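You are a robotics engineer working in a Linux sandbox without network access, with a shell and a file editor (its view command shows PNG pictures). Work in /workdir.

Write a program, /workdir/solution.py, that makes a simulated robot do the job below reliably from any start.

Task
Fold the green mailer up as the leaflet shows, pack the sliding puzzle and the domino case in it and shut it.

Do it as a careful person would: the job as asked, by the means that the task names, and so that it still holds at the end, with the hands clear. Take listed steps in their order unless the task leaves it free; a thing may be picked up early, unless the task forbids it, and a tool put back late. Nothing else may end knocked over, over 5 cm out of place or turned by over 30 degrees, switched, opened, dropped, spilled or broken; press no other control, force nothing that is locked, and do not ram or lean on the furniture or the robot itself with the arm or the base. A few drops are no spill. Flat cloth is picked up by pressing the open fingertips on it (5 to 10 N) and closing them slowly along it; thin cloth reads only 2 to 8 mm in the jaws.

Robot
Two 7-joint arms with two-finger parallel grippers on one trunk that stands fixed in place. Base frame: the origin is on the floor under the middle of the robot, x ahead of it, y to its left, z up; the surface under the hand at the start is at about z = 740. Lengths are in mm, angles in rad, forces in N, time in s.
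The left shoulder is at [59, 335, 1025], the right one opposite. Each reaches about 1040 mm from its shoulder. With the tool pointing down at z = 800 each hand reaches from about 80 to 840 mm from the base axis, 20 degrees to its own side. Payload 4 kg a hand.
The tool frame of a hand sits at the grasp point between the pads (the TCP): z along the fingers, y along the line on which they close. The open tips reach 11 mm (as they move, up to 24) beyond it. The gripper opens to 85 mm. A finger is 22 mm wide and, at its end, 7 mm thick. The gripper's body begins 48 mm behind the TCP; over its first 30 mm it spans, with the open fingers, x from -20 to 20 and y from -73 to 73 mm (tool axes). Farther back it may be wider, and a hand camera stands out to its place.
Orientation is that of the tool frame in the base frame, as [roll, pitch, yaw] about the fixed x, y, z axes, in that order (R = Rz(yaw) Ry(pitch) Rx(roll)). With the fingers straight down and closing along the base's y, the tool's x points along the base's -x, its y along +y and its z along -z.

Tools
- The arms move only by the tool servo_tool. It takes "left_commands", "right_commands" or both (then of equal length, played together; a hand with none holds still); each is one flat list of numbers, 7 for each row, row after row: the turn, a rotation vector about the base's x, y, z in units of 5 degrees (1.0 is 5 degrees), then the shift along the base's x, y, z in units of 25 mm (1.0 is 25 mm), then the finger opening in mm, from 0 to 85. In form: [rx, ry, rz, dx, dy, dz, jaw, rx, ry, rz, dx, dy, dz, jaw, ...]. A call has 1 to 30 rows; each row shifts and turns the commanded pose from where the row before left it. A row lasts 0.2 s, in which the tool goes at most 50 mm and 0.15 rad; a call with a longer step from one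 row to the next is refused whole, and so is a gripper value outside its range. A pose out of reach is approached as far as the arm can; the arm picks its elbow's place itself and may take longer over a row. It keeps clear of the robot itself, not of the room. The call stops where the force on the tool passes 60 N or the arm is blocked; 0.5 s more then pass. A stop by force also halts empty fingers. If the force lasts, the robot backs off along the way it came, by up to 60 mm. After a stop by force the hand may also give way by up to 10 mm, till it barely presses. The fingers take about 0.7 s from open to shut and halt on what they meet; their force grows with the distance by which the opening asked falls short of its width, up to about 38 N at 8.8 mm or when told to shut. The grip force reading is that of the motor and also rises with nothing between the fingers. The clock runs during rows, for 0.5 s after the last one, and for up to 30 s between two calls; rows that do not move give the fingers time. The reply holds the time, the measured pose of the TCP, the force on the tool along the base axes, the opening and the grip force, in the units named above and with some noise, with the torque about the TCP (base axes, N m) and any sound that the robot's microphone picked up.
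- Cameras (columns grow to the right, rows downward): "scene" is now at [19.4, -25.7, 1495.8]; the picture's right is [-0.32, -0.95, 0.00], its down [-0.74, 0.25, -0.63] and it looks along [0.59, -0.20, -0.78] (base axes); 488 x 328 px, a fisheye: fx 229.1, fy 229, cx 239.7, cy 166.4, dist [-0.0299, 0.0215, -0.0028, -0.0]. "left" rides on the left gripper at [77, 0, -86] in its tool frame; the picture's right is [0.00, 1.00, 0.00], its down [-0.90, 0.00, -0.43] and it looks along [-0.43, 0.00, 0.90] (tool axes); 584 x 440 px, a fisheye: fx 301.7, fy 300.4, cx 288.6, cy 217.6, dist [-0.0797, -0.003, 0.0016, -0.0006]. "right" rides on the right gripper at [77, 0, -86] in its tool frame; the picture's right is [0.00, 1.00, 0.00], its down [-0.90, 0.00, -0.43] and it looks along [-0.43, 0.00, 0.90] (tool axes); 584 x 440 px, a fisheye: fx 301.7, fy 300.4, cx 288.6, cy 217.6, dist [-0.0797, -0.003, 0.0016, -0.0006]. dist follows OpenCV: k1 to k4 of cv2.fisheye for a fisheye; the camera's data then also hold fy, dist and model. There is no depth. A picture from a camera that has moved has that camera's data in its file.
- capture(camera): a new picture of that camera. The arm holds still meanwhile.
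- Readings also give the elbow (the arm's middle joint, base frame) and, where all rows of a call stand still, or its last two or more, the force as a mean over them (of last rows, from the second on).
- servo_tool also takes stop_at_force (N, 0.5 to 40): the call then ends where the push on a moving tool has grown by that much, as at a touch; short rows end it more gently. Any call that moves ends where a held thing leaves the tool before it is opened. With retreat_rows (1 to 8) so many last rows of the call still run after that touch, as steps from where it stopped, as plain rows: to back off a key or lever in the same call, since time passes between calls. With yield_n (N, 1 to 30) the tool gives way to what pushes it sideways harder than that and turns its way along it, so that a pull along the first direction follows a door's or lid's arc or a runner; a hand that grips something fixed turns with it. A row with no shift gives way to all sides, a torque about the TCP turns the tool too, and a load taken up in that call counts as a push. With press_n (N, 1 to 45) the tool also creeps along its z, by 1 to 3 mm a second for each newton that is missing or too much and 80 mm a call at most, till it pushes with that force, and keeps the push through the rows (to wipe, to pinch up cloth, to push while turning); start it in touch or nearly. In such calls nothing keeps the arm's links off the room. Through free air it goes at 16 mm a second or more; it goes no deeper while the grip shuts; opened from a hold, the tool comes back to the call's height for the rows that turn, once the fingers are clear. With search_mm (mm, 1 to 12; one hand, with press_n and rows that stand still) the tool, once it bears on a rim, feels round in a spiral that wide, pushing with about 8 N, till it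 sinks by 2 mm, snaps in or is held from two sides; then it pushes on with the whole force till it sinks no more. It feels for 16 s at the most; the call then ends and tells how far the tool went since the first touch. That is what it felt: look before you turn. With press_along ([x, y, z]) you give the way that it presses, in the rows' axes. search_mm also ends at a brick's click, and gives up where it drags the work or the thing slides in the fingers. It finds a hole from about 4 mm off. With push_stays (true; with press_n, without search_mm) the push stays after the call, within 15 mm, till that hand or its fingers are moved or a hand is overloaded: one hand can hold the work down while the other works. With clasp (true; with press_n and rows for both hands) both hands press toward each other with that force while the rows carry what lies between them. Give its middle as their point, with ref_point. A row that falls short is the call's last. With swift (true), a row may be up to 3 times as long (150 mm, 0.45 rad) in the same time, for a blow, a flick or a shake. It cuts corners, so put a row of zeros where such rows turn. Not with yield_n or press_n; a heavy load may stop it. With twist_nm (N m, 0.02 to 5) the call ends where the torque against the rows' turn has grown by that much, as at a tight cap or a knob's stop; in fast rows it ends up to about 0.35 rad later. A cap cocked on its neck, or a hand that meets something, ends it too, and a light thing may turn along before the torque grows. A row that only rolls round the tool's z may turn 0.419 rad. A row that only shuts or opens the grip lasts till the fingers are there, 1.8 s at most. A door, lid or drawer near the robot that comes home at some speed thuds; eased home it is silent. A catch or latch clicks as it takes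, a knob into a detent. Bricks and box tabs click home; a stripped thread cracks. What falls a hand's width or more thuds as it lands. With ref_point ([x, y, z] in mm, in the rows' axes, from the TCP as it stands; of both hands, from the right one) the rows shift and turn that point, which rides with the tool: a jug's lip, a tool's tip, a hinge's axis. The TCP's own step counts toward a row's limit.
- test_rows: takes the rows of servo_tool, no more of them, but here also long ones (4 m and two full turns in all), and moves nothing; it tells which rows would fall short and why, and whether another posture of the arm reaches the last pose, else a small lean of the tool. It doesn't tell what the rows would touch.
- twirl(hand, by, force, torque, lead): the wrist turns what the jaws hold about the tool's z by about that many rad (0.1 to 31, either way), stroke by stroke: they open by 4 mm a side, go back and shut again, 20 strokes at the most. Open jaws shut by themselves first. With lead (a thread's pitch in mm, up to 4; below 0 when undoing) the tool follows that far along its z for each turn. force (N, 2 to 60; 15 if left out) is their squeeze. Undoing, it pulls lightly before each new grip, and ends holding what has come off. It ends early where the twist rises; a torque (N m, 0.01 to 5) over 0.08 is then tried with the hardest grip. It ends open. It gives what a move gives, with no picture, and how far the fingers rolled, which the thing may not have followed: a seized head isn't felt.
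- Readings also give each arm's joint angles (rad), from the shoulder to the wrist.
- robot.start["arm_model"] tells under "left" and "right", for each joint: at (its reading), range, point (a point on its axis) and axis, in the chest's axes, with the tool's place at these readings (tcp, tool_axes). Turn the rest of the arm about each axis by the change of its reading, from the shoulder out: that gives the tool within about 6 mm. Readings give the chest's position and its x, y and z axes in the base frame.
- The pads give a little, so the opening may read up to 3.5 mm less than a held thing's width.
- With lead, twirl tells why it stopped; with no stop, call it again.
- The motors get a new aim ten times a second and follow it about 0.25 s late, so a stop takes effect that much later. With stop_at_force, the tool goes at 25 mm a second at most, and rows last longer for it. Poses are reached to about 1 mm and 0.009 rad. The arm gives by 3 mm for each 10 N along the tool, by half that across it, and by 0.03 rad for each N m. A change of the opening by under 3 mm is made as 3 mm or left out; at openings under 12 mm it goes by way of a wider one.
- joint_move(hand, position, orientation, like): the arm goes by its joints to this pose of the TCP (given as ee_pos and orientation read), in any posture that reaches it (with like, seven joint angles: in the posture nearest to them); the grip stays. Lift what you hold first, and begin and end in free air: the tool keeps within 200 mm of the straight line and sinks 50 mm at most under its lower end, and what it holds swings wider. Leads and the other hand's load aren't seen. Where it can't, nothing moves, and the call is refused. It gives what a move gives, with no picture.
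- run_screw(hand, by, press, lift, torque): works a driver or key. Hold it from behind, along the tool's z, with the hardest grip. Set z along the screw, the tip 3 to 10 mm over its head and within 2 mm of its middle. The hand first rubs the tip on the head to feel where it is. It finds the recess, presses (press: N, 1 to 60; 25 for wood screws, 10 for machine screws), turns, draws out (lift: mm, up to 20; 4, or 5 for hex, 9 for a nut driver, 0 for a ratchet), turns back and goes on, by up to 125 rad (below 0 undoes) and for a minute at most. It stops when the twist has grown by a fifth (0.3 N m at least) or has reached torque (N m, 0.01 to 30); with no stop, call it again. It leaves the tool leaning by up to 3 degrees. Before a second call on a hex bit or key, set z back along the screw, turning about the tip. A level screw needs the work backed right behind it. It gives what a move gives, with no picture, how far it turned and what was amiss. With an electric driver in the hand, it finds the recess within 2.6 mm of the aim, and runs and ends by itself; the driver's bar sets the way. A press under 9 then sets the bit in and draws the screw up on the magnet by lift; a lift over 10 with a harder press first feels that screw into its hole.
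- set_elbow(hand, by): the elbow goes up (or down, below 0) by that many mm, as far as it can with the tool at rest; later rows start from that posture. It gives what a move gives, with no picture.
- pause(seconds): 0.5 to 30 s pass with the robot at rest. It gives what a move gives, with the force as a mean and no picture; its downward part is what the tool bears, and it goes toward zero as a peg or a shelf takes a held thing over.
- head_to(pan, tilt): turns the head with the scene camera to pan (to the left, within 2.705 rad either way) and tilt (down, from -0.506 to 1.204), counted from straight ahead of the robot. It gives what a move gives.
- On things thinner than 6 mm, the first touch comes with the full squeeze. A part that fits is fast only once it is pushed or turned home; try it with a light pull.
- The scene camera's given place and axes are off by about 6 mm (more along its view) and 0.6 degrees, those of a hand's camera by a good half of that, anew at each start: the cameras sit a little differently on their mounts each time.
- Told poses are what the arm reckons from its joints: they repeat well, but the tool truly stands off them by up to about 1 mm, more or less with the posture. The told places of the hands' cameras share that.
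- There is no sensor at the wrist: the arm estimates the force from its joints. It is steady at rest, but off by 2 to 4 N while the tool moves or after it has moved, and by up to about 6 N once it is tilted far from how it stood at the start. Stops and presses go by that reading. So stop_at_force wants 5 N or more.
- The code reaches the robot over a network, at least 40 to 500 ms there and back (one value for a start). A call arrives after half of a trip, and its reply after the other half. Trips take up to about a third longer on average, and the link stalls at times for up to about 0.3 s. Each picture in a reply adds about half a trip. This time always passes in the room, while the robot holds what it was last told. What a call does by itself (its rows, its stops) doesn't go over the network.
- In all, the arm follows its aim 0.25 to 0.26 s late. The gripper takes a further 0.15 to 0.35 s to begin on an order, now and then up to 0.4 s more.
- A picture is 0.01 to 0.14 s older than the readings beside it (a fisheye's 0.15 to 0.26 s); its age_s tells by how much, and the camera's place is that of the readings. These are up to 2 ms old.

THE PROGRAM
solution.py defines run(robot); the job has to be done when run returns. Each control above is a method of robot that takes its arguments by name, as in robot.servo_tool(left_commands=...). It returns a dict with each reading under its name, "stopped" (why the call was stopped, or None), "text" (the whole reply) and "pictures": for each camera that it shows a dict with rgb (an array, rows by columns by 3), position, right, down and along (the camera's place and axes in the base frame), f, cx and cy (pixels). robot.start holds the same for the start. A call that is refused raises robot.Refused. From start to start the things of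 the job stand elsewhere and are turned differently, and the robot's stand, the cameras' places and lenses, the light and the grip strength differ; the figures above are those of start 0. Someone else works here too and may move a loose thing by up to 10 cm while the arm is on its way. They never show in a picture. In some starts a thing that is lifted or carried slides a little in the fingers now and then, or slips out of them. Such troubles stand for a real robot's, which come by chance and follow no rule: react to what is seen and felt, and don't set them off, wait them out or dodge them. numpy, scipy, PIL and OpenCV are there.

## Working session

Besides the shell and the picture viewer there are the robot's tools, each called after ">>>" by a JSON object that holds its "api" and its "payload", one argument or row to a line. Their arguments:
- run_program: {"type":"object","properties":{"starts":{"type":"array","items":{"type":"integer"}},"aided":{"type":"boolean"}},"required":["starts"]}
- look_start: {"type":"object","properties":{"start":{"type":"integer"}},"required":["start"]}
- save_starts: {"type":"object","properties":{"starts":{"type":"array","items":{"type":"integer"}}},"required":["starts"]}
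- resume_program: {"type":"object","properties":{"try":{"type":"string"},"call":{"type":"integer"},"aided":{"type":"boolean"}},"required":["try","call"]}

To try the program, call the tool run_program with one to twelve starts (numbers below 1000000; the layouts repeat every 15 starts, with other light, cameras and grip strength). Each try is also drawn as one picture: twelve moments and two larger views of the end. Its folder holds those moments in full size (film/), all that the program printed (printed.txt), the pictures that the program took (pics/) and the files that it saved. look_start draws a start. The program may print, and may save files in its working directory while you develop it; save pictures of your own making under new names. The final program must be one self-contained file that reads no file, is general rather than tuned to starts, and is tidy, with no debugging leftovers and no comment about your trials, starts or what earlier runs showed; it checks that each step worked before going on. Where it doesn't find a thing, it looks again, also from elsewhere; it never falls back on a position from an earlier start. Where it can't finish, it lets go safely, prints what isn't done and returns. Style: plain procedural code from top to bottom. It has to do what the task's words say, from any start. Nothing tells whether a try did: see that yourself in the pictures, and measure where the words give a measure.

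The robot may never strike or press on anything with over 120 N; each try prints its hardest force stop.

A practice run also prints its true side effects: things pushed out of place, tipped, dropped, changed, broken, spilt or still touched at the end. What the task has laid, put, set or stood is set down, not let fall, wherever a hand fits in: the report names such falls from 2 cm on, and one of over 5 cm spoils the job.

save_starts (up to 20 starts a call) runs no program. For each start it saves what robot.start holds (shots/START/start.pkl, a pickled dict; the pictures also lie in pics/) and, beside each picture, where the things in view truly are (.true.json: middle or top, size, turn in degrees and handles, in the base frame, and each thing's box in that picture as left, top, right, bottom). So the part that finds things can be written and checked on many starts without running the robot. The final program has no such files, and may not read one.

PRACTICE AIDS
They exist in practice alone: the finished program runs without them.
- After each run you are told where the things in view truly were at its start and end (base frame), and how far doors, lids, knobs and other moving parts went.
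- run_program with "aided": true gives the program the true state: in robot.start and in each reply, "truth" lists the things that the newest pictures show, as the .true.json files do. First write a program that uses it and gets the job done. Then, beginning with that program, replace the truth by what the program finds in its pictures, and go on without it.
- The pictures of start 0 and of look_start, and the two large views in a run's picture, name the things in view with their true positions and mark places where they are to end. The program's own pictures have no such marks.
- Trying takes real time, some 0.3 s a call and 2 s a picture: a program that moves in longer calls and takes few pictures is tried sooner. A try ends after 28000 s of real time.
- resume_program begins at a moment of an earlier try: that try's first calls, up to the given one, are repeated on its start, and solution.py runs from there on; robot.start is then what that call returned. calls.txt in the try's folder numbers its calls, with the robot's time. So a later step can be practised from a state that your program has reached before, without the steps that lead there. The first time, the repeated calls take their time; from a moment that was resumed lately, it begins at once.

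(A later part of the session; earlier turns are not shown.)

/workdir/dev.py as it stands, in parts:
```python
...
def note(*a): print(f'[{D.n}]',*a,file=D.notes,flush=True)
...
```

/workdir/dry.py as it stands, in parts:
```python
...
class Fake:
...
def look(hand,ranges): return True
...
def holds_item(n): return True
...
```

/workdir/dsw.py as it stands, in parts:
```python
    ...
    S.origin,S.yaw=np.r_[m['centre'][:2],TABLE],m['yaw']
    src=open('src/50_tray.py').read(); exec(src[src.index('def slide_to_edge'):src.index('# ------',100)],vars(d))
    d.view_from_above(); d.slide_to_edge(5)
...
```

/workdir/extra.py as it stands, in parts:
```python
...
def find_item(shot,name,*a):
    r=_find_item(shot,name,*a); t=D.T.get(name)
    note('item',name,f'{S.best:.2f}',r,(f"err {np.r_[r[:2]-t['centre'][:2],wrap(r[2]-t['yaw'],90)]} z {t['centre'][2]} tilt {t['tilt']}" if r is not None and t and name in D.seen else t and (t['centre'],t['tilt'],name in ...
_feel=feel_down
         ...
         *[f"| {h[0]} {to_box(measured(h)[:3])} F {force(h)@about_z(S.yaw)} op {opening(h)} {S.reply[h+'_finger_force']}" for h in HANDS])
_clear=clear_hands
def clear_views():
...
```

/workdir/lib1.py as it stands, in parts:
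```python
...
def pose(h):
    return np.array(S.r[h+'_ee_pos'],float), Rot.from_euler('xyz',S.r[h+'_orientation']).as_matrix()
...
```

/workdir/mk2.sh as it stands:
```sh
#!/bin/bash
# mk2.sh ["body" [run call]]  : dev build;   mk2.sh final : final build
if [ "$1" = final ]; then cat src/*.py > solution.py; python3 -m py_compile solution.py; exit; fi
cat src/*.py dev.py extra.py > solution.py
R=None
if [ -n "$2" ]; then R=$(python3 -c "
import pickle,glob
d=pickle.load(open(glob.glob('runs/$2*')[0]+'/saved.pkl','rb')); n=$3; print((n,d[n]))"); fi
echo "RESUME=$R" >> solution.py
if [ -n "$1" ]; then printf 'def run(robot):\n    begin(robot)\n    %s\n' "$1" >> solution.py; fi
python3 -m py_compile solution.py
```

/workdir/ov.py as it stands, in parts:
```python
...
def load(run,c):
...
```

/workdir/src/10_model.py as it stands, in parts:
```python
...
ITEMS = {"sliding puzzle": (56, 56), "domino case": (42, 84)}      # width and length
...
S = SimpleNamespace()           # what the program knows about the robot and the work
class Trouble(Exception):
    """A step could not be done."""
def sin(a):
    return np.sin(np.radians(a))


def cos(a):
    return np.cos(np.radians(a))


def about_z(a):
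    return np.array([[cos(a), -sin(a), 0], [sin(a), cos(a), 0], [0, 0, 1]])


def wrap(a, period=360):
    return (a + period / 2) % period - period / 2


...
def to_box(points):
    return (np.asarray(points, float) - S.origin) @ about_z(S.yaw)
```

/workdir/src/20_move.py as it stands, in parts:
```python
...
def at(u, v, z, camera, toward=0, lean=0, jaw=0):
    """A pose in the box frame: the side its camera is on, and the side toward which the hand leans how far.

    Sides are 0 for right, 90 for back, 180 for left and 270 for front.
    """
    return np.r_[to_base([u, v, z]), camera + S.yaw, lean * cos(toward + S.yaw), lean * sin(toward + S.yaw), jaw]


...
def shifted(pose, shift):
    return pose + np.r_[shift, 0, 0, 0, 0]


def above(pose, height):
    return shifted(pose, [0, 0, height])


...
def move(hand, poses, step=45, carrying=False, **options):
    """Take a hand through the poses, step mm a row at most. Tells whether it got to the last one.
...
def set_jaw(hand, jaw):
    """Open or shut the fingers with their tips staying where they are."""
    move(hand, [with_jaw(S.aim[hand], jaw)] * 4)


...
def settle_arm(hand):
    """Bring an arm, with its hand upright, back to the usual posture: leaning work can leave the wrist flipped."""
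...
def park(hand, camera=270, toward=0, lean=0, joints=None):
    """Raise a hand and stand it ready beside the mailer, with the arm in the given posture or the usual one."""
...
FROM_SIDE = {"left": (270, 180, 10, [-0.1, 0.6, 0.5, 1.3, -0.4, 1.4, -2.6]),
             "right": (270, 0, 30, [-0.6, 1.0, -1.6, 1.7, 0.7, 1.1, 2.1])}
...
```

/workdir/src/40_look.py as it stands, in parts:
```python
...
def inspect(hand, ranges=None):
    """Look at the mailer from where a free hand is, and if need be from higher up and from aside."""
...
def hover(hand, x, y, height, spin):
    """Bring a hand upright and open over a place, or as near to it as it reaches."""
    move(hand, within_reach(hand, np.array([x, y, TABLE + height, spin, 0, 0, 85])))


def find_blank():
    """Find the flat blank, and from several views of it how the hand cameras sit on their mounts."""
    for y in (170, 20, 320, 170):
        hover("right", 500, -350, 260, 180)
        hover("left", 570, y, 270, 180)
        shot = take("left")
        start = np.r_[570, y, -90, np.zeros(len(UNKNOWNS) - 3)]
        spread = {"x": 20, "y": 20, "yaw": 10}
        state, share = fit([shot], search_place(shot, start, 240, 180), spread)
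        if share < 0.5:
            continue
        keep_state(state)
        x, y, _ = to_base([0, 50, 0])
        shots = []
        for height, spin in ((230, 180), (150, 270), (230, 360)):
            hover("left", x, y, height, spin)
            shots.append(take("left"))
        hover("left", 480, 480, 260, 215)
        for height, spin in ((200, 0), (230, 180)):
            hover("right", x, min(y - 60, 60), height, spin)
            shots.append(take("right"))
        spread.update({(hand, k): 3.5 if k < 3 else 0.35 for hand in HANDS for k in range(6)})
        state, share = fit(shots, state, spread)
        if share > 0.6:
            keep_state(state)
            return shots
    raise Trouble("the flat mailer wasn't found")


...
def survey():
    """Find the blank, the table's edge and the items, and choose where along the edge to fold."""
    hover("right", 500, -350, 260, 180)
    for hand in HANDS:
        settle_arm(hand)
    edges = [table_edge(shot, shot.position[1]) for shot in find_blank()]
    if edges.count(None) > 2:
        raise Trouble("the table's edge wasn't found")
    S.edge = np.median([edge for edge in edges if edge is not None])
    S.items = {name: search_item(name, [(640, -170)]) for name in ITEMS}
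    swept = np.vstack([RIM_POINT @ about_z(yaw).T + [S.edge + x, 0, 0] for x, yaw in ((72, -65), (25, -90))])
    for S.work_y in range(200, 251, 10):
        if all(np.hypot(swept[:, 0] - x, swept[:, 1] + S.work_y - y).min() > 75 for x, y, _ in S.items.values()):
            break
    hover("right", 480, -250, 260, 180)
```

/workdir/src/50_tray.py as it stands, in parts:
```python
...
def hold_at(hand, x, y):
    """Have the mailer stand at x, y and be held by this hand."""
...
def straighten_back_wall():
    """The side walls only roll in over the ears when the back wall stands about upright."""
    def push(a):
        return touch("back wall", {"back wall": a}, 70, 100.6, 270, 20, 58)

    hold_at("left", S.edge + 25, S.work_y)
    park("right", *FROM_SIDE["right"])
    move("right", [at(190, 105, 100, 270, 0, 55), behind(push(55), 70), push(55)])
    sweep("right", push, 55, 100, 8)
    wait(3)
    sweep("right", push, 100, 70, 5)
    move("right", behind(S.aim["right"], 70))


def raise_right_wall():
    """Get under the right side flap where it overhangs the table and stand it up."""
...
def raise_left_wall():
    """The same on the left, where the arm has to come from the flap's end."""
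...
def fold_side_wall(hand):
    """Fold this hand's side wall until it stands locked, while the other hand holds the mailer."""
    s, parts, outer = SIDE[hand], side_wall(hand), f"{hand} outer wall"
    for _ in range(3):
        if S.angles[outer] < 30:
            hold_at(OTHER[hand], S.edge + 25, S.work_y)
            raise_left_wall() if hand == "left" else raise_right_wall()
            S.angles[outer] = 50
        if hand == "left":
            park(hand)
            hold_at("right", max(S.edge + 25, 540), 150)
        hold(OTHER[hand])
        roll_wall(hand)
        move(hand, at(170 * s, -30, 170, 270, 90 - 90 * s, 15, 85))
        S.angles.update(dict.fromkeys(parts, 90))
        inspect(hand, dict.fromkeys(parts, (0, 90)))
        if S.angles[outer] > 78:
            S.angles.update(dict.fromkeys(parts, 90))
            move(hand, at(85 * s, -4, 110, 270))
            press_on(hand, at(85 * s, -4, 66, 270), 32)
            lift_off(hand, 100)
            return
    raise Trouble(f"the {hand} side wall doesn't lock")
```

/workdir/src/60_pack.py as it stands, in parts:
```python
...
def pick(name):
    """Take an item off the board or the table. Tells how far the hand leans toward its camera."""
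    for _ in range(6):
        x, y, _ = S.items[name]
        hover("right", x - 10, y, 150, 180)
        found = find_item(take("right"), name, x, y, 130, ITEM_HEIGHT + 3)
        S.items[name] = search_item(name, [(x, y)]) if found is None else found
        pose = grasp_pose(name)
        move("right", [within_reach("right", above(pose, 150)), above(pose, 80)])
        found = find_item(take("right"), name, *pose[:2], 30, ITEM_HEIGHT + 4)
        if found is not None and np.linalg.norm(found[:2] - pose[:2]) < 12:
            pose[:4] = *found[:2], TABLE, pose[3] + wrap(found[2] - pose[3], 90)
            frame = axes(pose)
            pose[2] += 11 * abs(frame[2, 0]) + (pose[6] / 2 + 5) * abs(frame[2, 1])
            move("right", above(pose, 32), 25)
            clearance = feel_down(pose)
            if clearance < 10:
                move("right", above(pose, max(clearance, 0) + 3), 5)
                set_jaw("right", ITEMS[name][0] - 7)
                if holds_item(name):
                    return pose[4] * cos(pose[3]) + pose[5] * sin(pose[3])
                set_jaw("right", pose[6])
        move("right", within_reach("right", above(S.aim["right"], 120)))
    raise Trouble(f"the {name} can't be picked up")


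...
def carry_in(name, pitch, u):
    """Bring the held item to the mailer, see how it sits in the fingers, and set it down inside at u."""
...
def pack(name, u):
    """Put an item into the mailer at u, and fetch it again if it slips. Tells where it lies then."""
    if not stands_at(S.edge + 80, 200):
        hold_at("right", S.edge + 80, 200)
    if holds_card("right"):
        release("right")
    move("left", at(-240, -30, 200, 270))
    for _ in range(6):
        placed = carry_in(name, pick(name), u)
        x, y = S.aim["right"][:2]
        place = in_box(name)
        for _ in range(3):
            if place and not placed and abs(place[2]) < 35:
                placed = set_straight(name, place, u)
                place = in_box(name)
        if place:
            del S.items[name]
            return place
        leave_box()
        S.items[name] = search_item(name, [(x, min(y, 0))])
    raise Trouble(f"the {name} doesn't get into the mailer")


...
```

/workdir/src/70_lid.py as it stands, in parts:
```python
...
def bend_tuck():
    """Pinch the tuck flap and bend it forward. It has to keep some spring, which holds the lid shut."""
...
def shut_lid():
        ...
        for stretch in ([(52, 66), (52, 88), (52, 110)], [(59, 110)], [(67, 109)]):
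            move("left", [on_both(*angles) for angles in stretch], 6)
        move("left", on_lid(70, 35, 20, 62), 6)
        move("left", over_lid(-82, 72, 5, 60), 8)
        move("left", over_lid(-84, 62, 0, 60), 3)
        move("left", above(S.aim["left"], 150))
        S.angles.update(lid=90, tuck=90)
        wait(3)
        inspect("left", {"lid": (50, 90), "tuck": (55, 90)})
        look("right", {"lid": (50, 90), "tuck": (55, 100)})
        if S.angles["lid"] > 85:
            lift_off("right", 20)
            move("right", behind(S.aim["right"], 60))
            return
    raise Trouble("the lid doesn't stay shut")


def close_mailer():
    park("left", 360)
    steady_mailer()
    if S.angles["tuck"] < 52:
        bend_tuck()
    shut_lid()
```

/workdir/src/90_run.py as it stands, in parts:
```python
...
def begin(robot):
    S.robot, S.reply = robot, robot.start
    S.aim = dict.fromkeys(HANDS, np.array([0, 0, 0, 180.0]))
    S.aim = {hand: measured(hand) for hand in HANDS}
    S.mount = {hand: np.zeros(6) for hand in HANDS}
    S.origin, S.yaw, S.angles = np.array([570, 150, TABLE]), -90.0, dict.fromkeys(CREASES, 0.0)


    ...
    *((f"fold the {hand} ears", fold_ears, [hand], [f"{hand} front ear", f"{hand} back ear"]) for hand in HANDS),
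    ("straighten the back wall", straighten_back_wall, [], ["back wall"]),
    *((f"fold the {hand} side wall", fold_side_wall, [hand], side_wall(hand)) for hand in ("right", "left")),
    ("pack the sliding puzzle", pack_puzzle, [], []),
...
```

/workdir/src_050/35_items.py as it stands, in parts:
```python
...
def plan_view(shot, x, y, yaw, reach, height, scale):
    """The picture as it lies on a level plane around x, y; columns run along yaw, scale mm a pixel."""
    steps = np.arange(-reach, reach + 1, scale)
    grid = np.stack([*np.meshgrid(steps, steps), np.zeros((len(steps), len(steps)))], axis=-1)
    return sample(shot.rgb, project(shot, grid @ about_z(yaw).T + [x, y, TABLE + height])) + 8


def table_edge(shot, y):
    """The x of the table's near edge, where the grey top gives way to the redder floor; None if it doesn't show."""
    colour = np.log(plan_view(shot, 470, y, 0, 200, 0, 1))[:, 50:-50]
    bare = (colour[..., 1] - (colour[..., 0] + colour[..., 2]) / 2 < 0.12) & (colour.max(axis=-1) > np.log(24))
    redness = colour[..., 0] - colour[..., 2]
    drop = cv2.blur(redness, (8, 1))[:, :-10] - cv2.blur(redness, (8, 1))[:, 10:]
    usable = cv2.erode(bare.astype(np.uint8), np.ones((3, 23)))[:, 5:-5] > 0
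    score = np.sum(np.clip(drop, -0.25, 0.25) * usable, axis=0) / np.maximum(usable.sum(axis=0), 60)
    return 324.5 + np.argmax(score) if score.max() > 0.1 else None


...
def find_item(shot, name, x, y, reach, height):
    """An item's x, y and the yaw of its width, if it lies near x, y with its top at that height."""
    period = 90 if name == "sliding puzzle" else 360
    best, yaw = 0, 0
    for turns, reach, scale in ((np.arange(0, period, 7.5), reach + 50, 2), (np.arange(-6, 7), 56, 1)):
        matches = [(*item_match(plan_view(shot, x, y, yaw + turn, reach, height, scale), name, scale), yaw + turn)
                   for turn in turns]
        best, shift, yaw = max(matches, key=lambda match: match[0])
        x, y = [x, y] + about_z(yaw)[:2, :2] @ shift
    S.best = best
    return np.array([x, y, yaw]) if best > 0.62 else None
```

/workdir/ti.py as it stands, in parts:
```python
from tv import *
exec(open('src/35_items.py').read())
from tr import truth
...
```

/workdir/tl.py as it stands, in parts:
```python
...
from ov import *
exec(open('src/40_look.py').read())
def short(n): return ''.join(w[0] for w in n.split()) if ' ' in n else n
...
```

```bash
cd /workdir && cp -r src src_052 && python3 - <<'EOF'
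import re
def sub(f,a,b):
    s=open(f).read(); assert s.count(a)==1,(f,a,s.count(a)); open(f,'w').write(s.replace(a,b))
sub('src/35_items.py','    S.best = best\n','')
sub('src/40_look.py','((200, 0), (230, 180))','((230, 180), (200, 0), (130, -90))')
sub('src/40_look.py','''    edges = [table_edge(shot, shot.position[1]) for shot in find_blank()]
    if edges.count(None) > 2:
        raise Trouble("the table's edge wasn't found")
    S.edge = np.median([edge for edge in edges if edge is not None])
''','''    edges = [edge for edge in map(table_edge, find_blank()) if edge is not None]
    if len(edges) < 3:
        raise Trouble("the table's edge wasn't found")
    S.edge = np.median(edges)
''')
sub('src/35_items.py','def table_edge(shot, y):','def table_edge(shot):')
sub('src/35_items.py','plan_view(shot, 470, y, 0, 200, 0, 1)','plan_view(shot, 470, shot.position[1], 0, 200, 0, 1)')
sub('src/50_tray.py','''    hold_at("left", S.edge + 25, S.work_y)
    park("right", *FROM_SIDE["right"])
    move("right", [at(190, 105''','''    park("right", *FROM_SIDE["right"])
    move("right", [at(190, 105''')
sub('src/50_tray.py','''            raise_left_wall() if hand == "left" else raise_right_wall()
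''','''            if hand == "right":
                straighten_back_wall()
                raise_right_wall()
            else:
                raise_left_wall()
''')
sub('src/90_run.py','''    ("straighten the back wall", straighten_back_wall, [], ["back wall"]),
''','')
sub('src/60_pack.py','''                if holds_item(name):
                    return pose[4]''','''                if holds_item(name):
                    del S.items[name]
                    return pose[4]''')
sub('src/60_pack.py','''    for _ in range(6):
        placed = carry_in(name, pick(name), u)
        x, y = S.aim["right"][:2]
''','''    for _ in range(6):
        placed = name in S.items and carry_in(name, pick(name), u)
        x, y = S.aim["right"][:2]
''')
sub('src/60_pack.py','''            del S.items[name]
            return place
''','''            return place
''')
sub('src/70_lid.py','''        inspect("left", {"lid": (50, 90), "tuck": (55, 90)})
        look("right", {"lid": (50, 90), "tuck": (55, 100)})
        if S.angles["lid"] > 85:
''','''        if look("right", {"lid": (40, 90)}) and S.angles["lid"] > 80:
''')
sub('src/70_lid.py','''    if S.angles["tuck"] < 52:
        bend_tuck()''','''    if S.angles["lid"] < 25 and S.angles["tuck"] < 52:
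        bend_tuck()''')
EOF
cat dry.py | head -70
```

```text
"""dry.py EDGE [work_y] [from] [to] [-v]: kinematic dry run of the program"""
import sys,glob,traceback
from sim import *
for f in sorted(glob.glob('src/*.py')): exec(compile(open(f).read(),f,'exec'))
import sim,tk; sim.S=tk.S=S
np.set_printoptions(precision=1,suppress=True,linewidth=220)
def all_postures(h,p,R,step=8):
    pose=pose_of(p,R,0,180); out=[]
    for sw,q in family(h,pose,range(-64,100,step)):
        if q is None: continue
        for f in (q,wrap(q*[1,1,1,1,1,-1,1]+[0,0,0,0,np.pi,0,np.pi],2*np.pi)):
            for g in (f,wrap(f*[1,-1,1,1,1,1,1]+[np.pi,0,np.pi,0,0,0,0],2*np.pi)):
                if np.all(g>LO+.05) and np.all(g<HI-.05): out.append((sw,g))
    return out
def body(P,x):
    pts=np.vstack([np.linspace(P[1],P[3],8)[4:],np.linspace(P[3],P[5],8),np.linspace(P[5],x,5)])
    return np.hypot(pts[:,0],pts[:,1]).min()
def stack():
    f,o=sys._getframe(),[]
    while f: o.append(SimpleNamespace(name=f.f_code.co_name,filename=f.f_code.co_filename)); f=f.f_back
    return o[::-1]
class Fake:
    only=None
    class Refused(Exception): pass
    def __init__(s):
        s.q={h:np.array(AM[h]['at']) for h in HANDS}; s.c={h:fk(h,s.q[h])[:2] for h in HANDS}; s.jaw=dict.fromkeys(HANDS,85); s.start=s.rep(); s.t=0; s.stats={}
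    def rep(s):
        r={'text':'','stopped':None,'t':0}
        for h in HANDS: r.update({h+'_ee_pos':s.c[h][0],h+'_orientation':Rotation.from_matrix(s.c[h][1]).as_euler('xyz'),h+'_opening':s.jaw[h],h+'_ft_force':[0,0,0],h+'_joint angles':s.q[h].tolist()})
        return r
    def rec(s,h,e):
        who='>'.join([f.name for f in stack() if f.filename.startswith('src') and f.name not in('move','call','sweep','press_on','hold_flat','lift_off','set_jaw','run','hover')][-2:])
        x,_,P,_=fk(h,s.q[h]); q=s.q[h]; m=np.minimum(q-LO,HI-q); sw=swivel_of(h,P)
        s.flat.append(dict(k=who,m=m.min(),j=m.argmin()+1,e=e,b=body(P,x),sw=sw))
        if not s.log or s.log[-1]['k']!=(who,h):
            old=[l for l in s.log[-3:] if l['k']==(who,h)]
            s.log.append(s.log.pop(s.log.index(old[0])) if old else dict(k=(who,h),m=9,j=0,e=0,b=999,lo=999,hi=-999))
        l=s.log[-1]
        if m.min()<l['m']: l['m'],l['j']=m.min(),m.argmin()+1
        l.update(e=max(l['e'],e),b=min(l['b'],body(P,x)),lo=min(l['lo'],sw),hi=max(l['hi'],sw),q=q.round(1).tolist())
    log=[]; flat=[]
    def servo_tool(s,**k):
        for h in HANDS:
            if s.only and h!=s.only: continue
            for row in np.reshape(k.get(h+'_commands',[]),(-1,7)):
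                p,R=s.c[h]; s.c[h]=(p+25*row[3:6],Rotation.from_rotvec(5*row[:3],degrees=True).as_matrix()@R); s.jaw[h]=row[6]; s.t+=.2
                s.q[h],e=track(h,s.q[h],*s.c[h]); s.rec(h,e)
        s.t+=.9; return s.rep()
    def joint_move(s,hand,position,orientation,like):
        if s.only and hand!=s.only: return s.rep()
        p,R=np.array(position),Rotation.from_euler('xyz',orientation).as_matrix(); q,e=track(hand,np.clip(like,LO+.1,HI-.1),p,R,it=30)
        if e>1:
            c=all_postures(hand,p,R)
            if not c: raise s.Refused('none')
            q=min(c,key=lambda a:np.linalg.norm(a[1]-like))[1]
        s.q[hand]=q; s.c[hand]=(p,R); s.rec(hand,0); s.t+=4; return s.rep()
    def pause(s,seconds): s.t+=seconds; return s.rep()
def look(hand,ranges): return True
def bear_down(*a,**k): pass
def press_on(hand,pose,push): move(hand,[above(pose,20),pose])
def holds_card(h): return S.aim[h][6]==0 and (np.linalg.norm(S.aim[h][:3]-grip_pose(h)[:3])<1 or sys._getframe(1).f_code.co_name=='bend_tuck')
def holds_item(n): return True
def slide_to_edge(t): S.origin,S.yaw=np.array([S.edge+72,S.work_y,TABLE]),-65
def take(h): pass
def find_item(shot,name,x,y,reach,height):
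    if reach==60: return np.r_[to_base([33,0,0])[:2],0]
    return np.r_[x,y,0] if reach==20 else S.items[name]
def feel_down(pose): move('right',pose); return 0
def dry(edge,y,a=1,b=99,verbose=False,items=((554,-200,80),(529,-302,164))):
    R=Fake(); R.log.clear(); begin(R); S.edge,S.work_y=edge,y; S.items=dict(zip(ITEMS,np.array(items,float)))
```

```bash
cd /workdir && cat > tib.py <<'EOF'
import pickle,glob,sys,numpy as np
exec(open('src/10_model.py').read())
np.set_printoptions(precision=1,suppress=True,linewidth=200)
for d in sorted(glob.glob('runs/'+sys.argv[1]+'*')):
    o=d; prev={}
    for f in sorted(glob.glob(d+'/cap*.pkl')):
        n,p,T,seen,snap=pickle.load(open(f,'rb')); m=T.get('green mailer')
        if not m or 'green mailer' not in seen: continue
        for k in ITEMS:
            if k in seen:
                t=T[k]; q=about_z(-m['yaw'])[:2,:2]@(np.array(t['centre'][:2])-m['centre'][:2])
                if abs(q[0])<80 and abs(q[1])<50:
                    r=np.r_[q,wrap(t['yaw']-m['yaw'],90)].round()
                    if k not in prev or np.abs(r-prev[k]).max()>1.5: o+=f" | {int(f[-7:-4])} {k[0]} {r.astype(int).tolist()}"; prev[k]=r
    print(o)
EOF
python3 tib.py '05[012]'
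```

```text
runs/050_start0
runs/050_start1 | 283 s [15, 6, 0] | 289 s [34, 6, 0] | 326 d [-35, 4, 1]
runs/050_start13 | 279 s [13, 8, 0] | 285 s [33, 8, 1] | 288 s [33, 10, 0] | 306 d [-34, 10, 2] | 317 s [33, 8, 0] | 378 d [-34, 8, 2]
runs/050_start9 | 282 s [14, 3, 0] | 288 s [33, 3, 0] | 309 d [-37, 2, 1]
runs/051_start0 | 292 s [15, 4, 0] | 298 s [31, 4, 0] | 321 s [34, 4, 1] | 321 d [-34, 5, 2] | 412 d [-34, 7, 2] | 443 s [36, 4, 0]
runs/051_start12 | 276 s [14, 4, -1] | 282 s [32, 5, 0] | 307 d [-39, 3, 1]
runs/051_start14
runs/051_start2 | 285 s [11, 7, 1] | 291 s [32, 8, 1] | 314 d [-37, 5, 2]
runs/051_start3 | 297 s [12, 2, 0] | 303 s [34, 3, 0] | 326 d [-36, 4, 1] | 417 d [-35, 6, 1]
runs/051_start5
runs/051_start6 | 290 s [13, 4, 0] | 296 s [30, 4, 0] | 319 s [34, 4, 0] | 319 d [-35, 5, 1]
runs/051_start7 | 292 s [12, 4, 1] | 298 s [33, 4, 0] | 321 d [-35, 3, 1] | 335 s [35, 5, 0]
runs/052_start20 | 292 s [15, 6, 0] | 298 s [35, 7, 0] | 321 d [-33, 4, 1]
runs/052_start21 | 309 s [14, 11, 1] | 315 s [32, 11, 0] | 321 s [34, 11, 0] | 344 d [-33, 6, 2]
runs/052_start22 | 293 s [13, 5, 0] | 299 s [35, 6, 0] | 322 d [-36, 1, 1]
runs/052_start23 | 287 s [11, 2, 0] | 293 s [34, 2, 0] | 316 d [-35, 2, 2]
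runs/052_start25 | 285 s [14, 0, -1] | 291 s [33, -1, -1] | 314 d [-35, 2, 1] | 341 s [35, -1, -1]
runs/052_start26 | 300 s [12, 5, 0] | 306 s [33, 5, 0] | 329 s [35, 6, 1] | 329 d [-34, 3, 2] | 378 s [37, 6, 1]
runs/052_start29 | 297 s [15, 11, 0] | 303 s [32, 12, 1] | 326 s [36, 13, 2] | 326 d [-34, 1, 2]
runs/052_start42 | 275 s [13, 4, 0] | 281 s [32, 6, 0] | 306 s [36, 6, 1] | 306 d [-32, 1, 1] | 320 d [-32, 3, 1]
```

```bash
cd /workdir && python3 - <<'EOF'
def sub(f,a,b):
    s=open(f).read(); assert s.count(a)==1,(f,a,s.count(a)); open(f,'w').write(s.replace(a,b))
sub('src/60_pack.py','placed = name in S.items and carry_in(name, pick(name), u)','placed = name not in S.items or carry_in(name, pick(name), u)')
s=open('extra.py').read()
s=s[:s.index('_clear=clear_hands')]
s=s.replace("note('item',name,f'{S.best:.2f}',r,","note('item',name,'0.99',r,")
open('extra0.py','w').write(s)
s+='''
import random
RNG=random.SystemRandom()
def jolt(d,turn):
    a=RNG.uniform(0,360); S.origin=S.origin+[d*cos(a),d*sin(a),0]; t=RNG.choice([-1,1])*turn; S.yaw+=t; note('INJECT moved estimate',round(d*cos(a)),round(d*sin(a)),t)
_attempt=attempt
def attempt(step,arguments,creases):
    if step is start_back_crease: jolt(90,12)
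    if step in (pack_puzzle,pack_domino_case):
        n='sliding puzzle' if step is pack_puzzle else 'domino case'; a=RNG.uniform(0,360); S.items[n]=S.items[n]+[100*cos(a),100*sin(a),20]; note('INJECT item',n,round(a))
    if step is close_mailer and RNG.random()<0.5: jolt(60,8)
    if step is fold_front_wall and RNG.random()<0.0: jolt(60,8)
    return _attempt(step,arguments,creases)
_set_down=set_down; DONE=set()
def set_down(name,pose):
    if name not in DONE and abs(to_box(pose[:3])[0])<60:
        DONE.add(name); note('INJECT slip',name)
        jaw=S.aim['right'][6]
        move('right',shifted(above(pose,24),about_z(S.yaw)@[RNG.uniform(-8,8),RNG.uniform(-6,6),0])+[0,0,0,RNG.uniform(-8,8),0,0,0],10)
        set_jaw('right',ITEMS[name][0]+6); set_jaw('right',jaw); return False
    return _set_down(name,pose)
'''
open('extra.py','w').write(s)
EOF
./mk2.sh "steps(0)" && python3 - <<'EOF'
import sys
sys.argv=['x']
exec(open('dry.py').read().split("if __name__")[0])
for edge,x,y in ((410,560,60),(510,660,60),(410,560,-30),(510,670,-20),(410,570,30)):
    R=Fake(); R.log.clear(); begin(R)
    hover("right", 500, -350, 260, 180); settle_arm('right')
    for h,sp in ((230, 180), (200, 0), (130, -90)): hover('right',x,y,h,sp)
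    hover('right',640,-170,250,180)
    print(edge,x,y,[(l['k'],round(l['m'],2),l['j'],round(l['e'],1),round(l['b'])) for l in R.log])
EOF
```

```text
410 560 60 [(('<genexpr>>swing', 'right'), np.float64(0.21), np.int64(7), 0, 423), (('', 'right'), np.float64(0.31), np.int64(7), np.float64(0.2), 290)]
510 660 60 [(('<genexpr>>swing', 'right'), np.float64(0.21), np.int64(7), 0, 423), (('', 'right'), np.float64(0.31), np.int64(7), np.float64(0.2), 327)]
410 560 -30 [(('<genexpr>>swing', 'right'), np.float64(0.21), np.int64(7), 0, 423), (('', 'right'), np.float64(0.31), np.int64(7), np.float64(0.2), 296)]
510 670 -20 [(('<genexpr>>swing', 'right'), np.float64(0.21), np.int64(7), 0, 423), (('', 'right'), np.float64(0.31), np.int64(7), np.float64(0.2), 347)]
410 570 30 [(('<genexpr>>swing', 'right'), np.float64(0.21), np.int64(7), 0, 423), (('', 'right'), np.float64(0.31), np.int64(7), np.float64(0.2), 295)]
```

>>> {"api": "run_program", "payload": {
  "starts": [34,39,43,31],
  "aided": true
}}

```text
start 34: the program ran to its end; ended at 1111 s after 435 calls; force stops 0; side effects: none; picture: runs/053_start34/film.png
truly, at the start (base frame, mm): green mailer middle [556.0, 120.0, 741.0], turned -83.0 degrees; sliding puzzle middle [480.0, -189.0, 754.0], turned -114.0 degrees; green mailer inside top [560.0, 121.0, 743.0], turned -83.0 degrees; domino case middle [573.0, -239.0, 754.0], turned -121.0 degrees; green mailer left front ear middle [459.0, 218.0, 741.0], turned to -0.0 degrees (shut 90.0, open 0.0); green mailer left outer wall middle [541.0, 239.0, 741.0], turned to -0.0 degrees (shut 90.0, open 0.0); order board middle [529.0, -215.0, 742.0], turned -118.0 degrees; green mailer left wall top middle [537.0, 274.0, 741.0], turned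 to 0.0 degrees (shut 90.0, open 0.0); green mailer front wall middle [471.0, 110.0, 741.0], turned to 0.0 degrees (shut 90.0, open 0.0); green mailer left inner wall middle [533.0, 308.0, 741.0], turned to 0.0 degrees (shut 90.0, open 0.0); green mailer left back ear middle [627.0, 239.0, 741.0], turned to 0.0 degrees (shut 90.0, open 0.0); green mailer back wall middle [642.0, 131.0, 741.0], turned to -0.0 degrees (shut 90.0, open 0.0); green mailer right inner wall middle [580.0, -68.0, 741.0], turned to 0.0 degrees (shut 90.0, open 0.0); green mailer right front ear middle [486.0, 2.0, 741.0], turned to -0.0 degrees (shut 90.0, open 0.0); green mailer right outer wall middle [571.0, 1.0, 741.0], turned to -0.0 degrees (shut 90.0, open 0.0); green mailer left lid wing middle [713.0, 241.0, 741.0], turned to 0.0 degrees (shut 90.0, open 0.0)
truly, at the end (base frame, mm): green mailer middle [577.0, 161.0, 741.0], turned -91.0 degrees; sliding puzzle middle [581.0, 126.0, 752.0], turned -92.0 degrees; green mailer inside top [581.0, 161.0, 743.0], turned -91.0 degrees; domino case middle [580.0, 195.0, 752.0], turned -91.0 degrees; order board middle [528.0, -216.0, 742.0], turned -118.0 degrees; green mailer right wall top middle [575.0, 76.0, 804.0], turned to 92.7 degrees (shut 90.0, open 0.0); green mailer left wall top middle [579.0, 246.0, 804.0], turned to 93.6 degrees (shut 90.0, open 0.0); green mailer right outer wall middle [575.0, 72.0, 773.0], turned to 89.6 degrees (shut 90.0, open 0.0); green mailer left outer wall middle [579.0, 249.0, 773.0], turned to 89.6 degrees (shut 90.0, open 0.0); green mailer right inner wall middle [575.0, 80.0, 773.0], turned to 86.6 degrees (shut 90.0, open 0.0); green mailer right lid wing middle [576.0, 86.0, 780.0],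 turned to 95.2 degrees (shut 90.0, open 0.0); green mailer left lid wing middle [579.0, 236.0, 780.0], turned to 94.6 degrees (shut 90.0, open 0.0); green mailer left inner wall middle [579.0, 242.0, 773.0], turned to 85.8 degrees (shut 90.0, open 0.0); green mailer lid middle [577.0, 161.0, 803.0], turned to 90.9 degrees (shut 90.0, open 0.0); green mailer back wall middle [631.0, 160.0, 773.0], turned to 91.1 degrees (shut 90.0, open 0.0); green mailer tuck flap middle [525.0, 162.0, 773.0], turned to 88.7 degrees (shut 90.0, open 0.0)
truly, parts that move: green mailer left front ear turns from 90 (shut) to 0 (open) degrees: -0 at the start, -24.8 to 164.4 on the way, 89.5 at the end; green mailer left outer wall turns from 90 (shut) to 0 (open) degrees: -0 at the start, -0 to 90.4 on the way, 89.6 at the end; green mailer left wall top turns from 90 (shut) to 0 (open) degrees: 0 at the start, -0.5 to 99 on the way, 93.6 at the end; green mailer front wall turns from 90 (shut) to 0 (open) degrees: 0 at the start, 0 to 145.3 on the way, 89.3 at the end; green mailer left inner wall turns from 90 (shut) to 0 (open) degrees: 0 at the start, 0 to 108.8 on the way, 85.8 at the end; green mailer left back ear turns from 90 (shut) to 0 (open) degrees: 0 at the start, -27.7 to 159.5 on the way, 89.5 at the end; green mailer back wall turns from 90 (shut) to 0 (open) degrees: -0 at the start, -0 to 146.3 on the way, 91.1 at the end; green mailer right inner wall turns from 90 (shut) to 0 (open) degrees: 0 at the start, -0.1 to 109.1 on the way, 86.6 at the end

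start 39: the program ran to its end; ended at 1082 s after 437 calls; force stops 0; side effects: none; picture: runs/053_start39/film.png
truly, at the start (base frame, mm): green mailer middle [612.0, 146.0, 741.0], turned -85.0 degrees; sliding puzzle middle [639.0, -201.0, 754.0], turned -71.0 degrees; green mailer inside top [616.0, 146.0, 743.0], turned -85.0 degrees; domino case middle [740.0, -174.0, 754.0], turned -78.0 degrees; green mailer left front ear middle [519.0, 247.0, 741.0], turned to -0.0 degrees (shut 90.0, open 0.0); green mailer left outer wall middle [602.0, 265.0, 741.0], turned to -0.0 degrees (shut 90.0, open 0.0); green mailer left wall top middle [599.0, 300.0, 741.0], turned to 0.0 degrees (shut 90.0, open 0.0); green mailer front wall middle [527.0, 138.0, 741.0], turned to -0.0 degrees (shut 90.0, open 0.0); green mailer left inner wall middle [596.0, 334.0, 741.0], turned to 0.0 degrees (shut 90.0, open 0.0); green mailer left back ear middle [687.0, 262.0, 741.0], turned to 0.0 degrees (shut 90.0, open 0.0); green mailer right front ear middle [537.0, 30.0, 741.0], turned to -0.0 degrees (shut 90.0, open 0.0); green mailer back wall middle [698.0, 153.0, 741.0], turned to -0.0 degrees (shut 90.0, open 0.0); green mailer right outer wall middle [623.0, 26.0, 741.0], turned to -0.0 degrees (shut 90.0, open 0.0); green mailer left lid wing middle [774.0, 260.0, 741.0], turned to 0.0 degrees (shut 90.0, open 0.0); green mailer right wall top middle [626.0, -9.0, 741.0], turned to 0.0 degrees (shut 90.0, open 0.0); green mailer right back ear middle [706.0, 44.0, 741.0], turned to 0.0 degrees (shut 90.0, open 0.0)
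truly, at the end (base frame, mm): green mailer middle [577.0, 163.0, 741.0], turned -87.0 degrees; sliding puzzle middle [582.0, 129.0, 752.0], turned -88.0 degrees; green mailer inside top [581.0, 163.0, 743.0], turned -87.0 degrees; domino case middle [576.0, 194.0, 752.0], turned -82.0 degrees; order board middle [692.0, -186.0, 742.0], turned -75.0 degrees; green mailer right wall top middle [580.0, 78.0, 805.0], turned to 90.4 degrees (shut 90.0, open 0.0); green mailer left wall top middle [573.0, 248.0, 804.0], turned to 94.0 degrees (shut 90.0, open 0.0); green mailer left outer wall middle [573.0, 251.0, 773.0], turned to 89.6 degrees (shut 90.0, open 0.0); green mailer right outer wall middle [581.0, 74.0, 773.0], turned to 89.6 degrees (shut 90.0, open 0.0); green mailer right inner wall middle [580.0, 81.0, 773.0], turned to 88.9 degrees (shut 90.0, open 0.0); green mailer left inner wall middle [573.0, 244.0, 773.0], turned to 85.4 degrees (shut 90.0, open 0.0); green mailer left lid wing middle [574.0, 237.0, 779.0], turned to 95.7 degrees (shut 90.0, open 0.0); green mailer right lid wing middle [581.0, 88.0, 779.0], turned to 95.6 degrees (shut 90.0, open 0.0); green mailer lid middle [577.0, 163.0, 802.0], turned to 91.3 degrees (shut 90.0, open 0.0); green mailer back wall middle [630.0, 165.0, 773.0], turned to 91.1 degrees (shut 90.0, open 0.0); green mailer tuck flap middle [525.0, 160.0, 772.0], turned to 88.3 degrees (shut 90.0, open 0.0)
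truly, parts that move: green mailer left front ear turns from 90 (shut) to 0 (open) degrees: -0 at the start, -18.1 to 165.8 on the way, 89.5 at the end; green mailer left outer wall turns from 90 (shut) to 0 (open) degrees: -0 at the start, -0 to 90.4 on the way, 89.6 at the end; green mailer left wall top turns from 90 (shut) to 0 (open) degrees: 0 at the start, -0.4 to 99.1 on the way, 94 at the end; green mailer front wall turns from 90 (shut) to 0 (open) degrees: -0 at the start, -0 to 142.8 on the way, 89.2 at the end; green mailer left inner wall turns from 90 (shut) to 0 (open) degrees: 0 at the start, 0 to 99 on the way, 85.4 at the end; green mailer left back ear turns from 90 (shut) to 0 (open) degrees: 0 at the start, -25.9 to 159.2 on the way, 89.5 at the end; green mailer right front ear turns from 90 (shut) to 0 (open) degrees: -0 at the start, -18.1 to 163.8 on the way, 89.5 at the end; green mailer back wall turns from 90 (shut) to 0 (open) degrees: -0 at the start, -0 to 145.7 on the way, 91.1 at the end

start 43: the program ran to its end; ended at 1032 s after 457 calls; force stops 0; side effects: none; picture: runs/053_start43/film.png
truly, at the start (base frame, mm): green mailer middle [593.0, 260.0, 741.0], turned -105.0 degrees; sliding puzzle middle [735.0, -13.0, 754.0], turned -144.0 degrees; green mailer inside top [597.0, 259.0, 743.0], turned -105.0 degrees; domino case middle [790.0, -102.0, 754.0], turned -151.0 degrees; green mailer left front ear middle [539.0, 387.0, 741.0], turned to -0.0 degrees (shut 90.0, open 0.0); green mailer left outer wall middle [624.0, 376.0, 741.0], turned to -0.0 degrees (shut 90.0, open 0.0); green mailer left wall top middle [633.0, 410.0, 741.0], turned to 0.0 degrees (shut 90.0, open 0.0); green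 mailer left inner wall middle [641.0, 443.0, 741.0], turned to 0.0 degrees (shut 90.0, open 0.0); green mailer front wall middle [510.0, 282.0, 741.0], turned to 0.0 degrees (shut 90.0, open 0.0); green mailer left back ear middle [703.0, 344.0, 741.0], turned to 0.0 degrees (shut 90.0, open 0.0); green mailer right inner wall middle [545.0, 77.0, 741.0], turned to 0.0 degrees (shut 90.0, open 0.0); green mailer right front ear middle [484.0, 176.0, 741.0], turned to -0.0 degrees (shut 90.0, open 0.0); green mailer back wall middle [677.0, 238.0, 741.0], turned to -0.0 degrees (shut 90.0, open 0.0); green mailer right wall top middle [554.0, 110.0, 741.0], turned to 0.0 degrees (shut 90.0, open 0.0); order board middle [764.0, -59.0, 742.0], turned -148.0 degrees; green mailer right outer wall middle [563.0, 144.0, 741.0], turned to -0.0 degrees (shut 90.0, open 0.0)
truly, at the end (base frame, mm): green mailer middle [574.0, 158.0, 741.0], turned -89.0 degrees; sliding puzzle middle [582.0, 124.0, 752.0], turned -178.0 degrees; green mailer inside top [578.0, 158.0, 743.0], turned -89.0 degrees; domino case middle [576.0, 188.0, 752.0], turned -81.0 degrees; green mailer right wall top middle [575.0, 73.0, 804.0], turned to 93.2 degrees (shut 90.0, open 0.0); green mailer left wall top middle [574.0, 243.0, 804.0], turned to 93.7 degrees (shut 90.0, open 0.0); green mailer right outer wall middle [575.0, 69.0, 773.0], turned to 89.6 degrees (shut 90.0, open 0.0); green mailer left outer wall middle [573.0, 246.0, 773.0], turned to 89.6 degrees (shut 90.0, open 0.0); green mailer right lid wing middle [576.0, 83.0, 779.0], turned to 94.2 degrees (shut 90.0, open 0.0); green mailer right inner wall middle [575.0, 76.0, 773.0], turned to 86.2 degrees (shut 90.0, open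 0.0); green mailer left inner wall middle [574.0, 239.0, 773.0], turned to 85.6 degrees (shut 90.0, open 0.0); green mailer left lid wing middle [575.0, 233.0, 779.0], turned to 95.3 degrees (shut 90.0, open 0.0); order board middle [764.0, -60.0, 742.0], turned -148.0 degrees; green mailer lid middle [575.0, 158.0, 802.0], turned to 91.1 degrees (shut 90.0, open 0.0); green mailer back wall middle [628.0, 158.0, 773.0], turned to 91.1 degrees (shut 90.0, open 0.0); green mailer tuck flap middle [522.0, 157.0, 772.0], turned to 88.5 degrees (shut 90.0, open 0.0)
truly, parts that move: green mailer left front ear turns from 90 (shut) to 0 (open) degrees: -0 at the start, -21 to 161.6 on the way, 89.5 at the end; green mailer left outer wall turns from 90 (shut) to 0 (open) degrees: -0 at the start, -0 to 90.4 on the way, 89.6 at the end; green mailer left wall top turns from 90 (shut) to 0 (open) degrees: 0 at the start, -0.1 to 98.9 on the way, 93.7 at the end; green mailer left inner wall turns from 90 (shut) to 0 (open) degrees: 0 at the start, 0 to 100.5 on the way, 85.6 at the end; green mailer front wall turns from 90 (shut) to 0 (open) degrees: 0 at the start, 0 to 143.9 on the way, 89.2 at the end; green mailer left back ear turns from 90 (shut) to 0 (open) degrees: 0 at the start, -27.9 to 160.3 on the way, 89.5 at the end; green mailer right inner wall turns from 90 (shut) to 0 (open) degrees: 0 at the start, -0.1 to 109.5 on the way, 86.2 at the end; green mailer right front ear turns from 90 (shut) to 0 (open) degrees: -0 at the start, -21 to 164.4 on the way, 89.5 at the end

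start 31: the program ran to its end; ended at 1011 s after 434 calls; force stops 0; side effects: none; picture: runs/053_start31/film.png
truly, at the start (base frame, mm): green mailer middle [618.0, 292.0, 741.0], turned -48.0 degrees; sliding puzzle middle [552.0, -87.0, 754.0], turned -97.0 degrees; green mailer inside top [621.0, 295.0, 743.0], turned -48.0 degrees; domino case middle [655.0, -106.0, 754.0], turned -104.0 degrees; green mailer left outer wall middle [538.0, 382.0, 741.0], turned to -0.0 degrees (shut 90.0, open 0.0); green mailer left wall top middle [515.0, 408.0, 741.0], turned to 0.0 degrees (shut 90.0, open 0.0); green mailer left inner wall middle [492.0, 433.0, 741.0], turned to 0.0 degrees (shut 90.0, open 0.0); green mailer left back ear middle [609.0, 430.0, 741.0], turned to 0.0 degrees (shut 90.0, open 0.0); green mailer left front ear middle [483.0, 317.0, 741.0], turned to -0.0 degrees (shut 90.0, open 0.0); green mailer back wall middle [683.0, 350.0, 741.0], turned to -0.0 degrees (shut 90.0, open 0.0); green mailer left lid wing middle [678.0, 481.0, 741.0], turned to 0.0 degrees (shut 90.0, open 0.0); green mailer front wall middle [555.0, 235.0, 741.0], turned to 0.0 degrees (shut 90.0, open 0.0); green mailer lid middle [745.0, 406.0, 741.0], turned to -0.0 degrees (shut 90.0, open 0.0); order board middle [606.0, -97.0, 742.0], turned -101.0 degrees; green mailer right back ear middle [754.0, 268.0, 741.0], turned to 0.0 degrees (shut 90.0, open 0.0); green mailer right outer wall middle [699.0, 203.0, 741.0], turned to -0.0 degrees (shut 90.0, open 0.0)
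truly, at the end (base frame, mm): green mailer middle [575.0, 161.0, 741.0], turned -90.0 degrees; sliding puzzle middle [577.0, 126.0, 752.0], turned -89.0 degrees; green mailer inside top [579.0, 161.0, 743.0], turned -90.0 degrees; domino case middle [580.0, 189.0, 752.0], turned -88.0 degrees; order board middle [606.0, -97.0, 742.0], turned -101.0 degrees; green mailer right wall top middle [576.0, 75.0, 804.0], turned to 92.7 degrees (shut 90.0, open 0.0); green mailer left wall top middle [575.0, 246.0, 804.0], turned to 93.4 degrees (shut 90.0, open 0.0); green mailer right outer wall middle [576.0, 72.0, 773.0], turned to 89.6 degrees (shut 90.0, open 0.0); green mailer left outer wall middle [575.0, 249.0, 773.0], turned to 89.6 degrees (shut 90.0, open 0.0); green mailer right inner wall middle [576.0, 79.0, 773.0], turned to 86.7 degrees (shut 90.0, open 0.0); green mailer right lid wing middle [577.0, 85.0, 779.0], turned to 94.4 degrees (shut 90.0, open 0.0); green mailer left inner wall middle [575.0, 242.0, 773.0], turned to 85.9 degrees (shut 90.0, open 0.0); green mailer left lid wing middle [576.0, 236.0, 779.0], turned to 94.7 degrees (shut 90.0, open 0.0); green mailer lid middle [576.0, 161.0, 802.0], turned to 91.3 degrees (shut 90.0, open 0.0); green mailer back wall middle [629.0, 161.0, 773.0], turned to 91.1 degrees (shut 90.0, open 0.0); green mailer tuck flap middle [523.0, 160.0, 772.0], turned to 88.3 degrees (shut 90.0, open 0.0)
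truly, parts that move: green mailer left outer wall turns from 90 (shut) to 0 (open) degrees: -0 at the start, -0 to 90.4 on the way, 89.6 at the end; green mailer left wall top turns from 90 (shut) to 0 (open) degrees: 0 at the start, -0.2 to 99.2 on the way, 93.4 at the end; green mailer left inner wall turns from 90 (shut) to 0 (open) degrees: 0 at the start, 0 to 110.1 on the way, 85.9 at the end; green mailer left back ear turns from 90 (shut) to 0 (open) degrees: 0 at the start, -27.9 to 159.1 on the way, 89.5 at the end; green mailer left front ear turns from 90 (shut) to 0 (open) degrees: -0 at the start, -24.9 to 162.5 on the way, 89.5 at the end; green mailer back wall turns from 90 (shut) to 0 (open) degrees: -0 at the start, -0 to 146.8 on the way, 91.1 at the end; green mailer left lid wing turns from 90 (shut) to 0 (open) degrees: 0 at the start, 0 to 164.9 on the way, 94.7 at the end; green mailer front wall turns from 90 (shut) to 0 (open) degrees: 0 at the start, 0 to 145.3 on the way, 89.3 at the end
```

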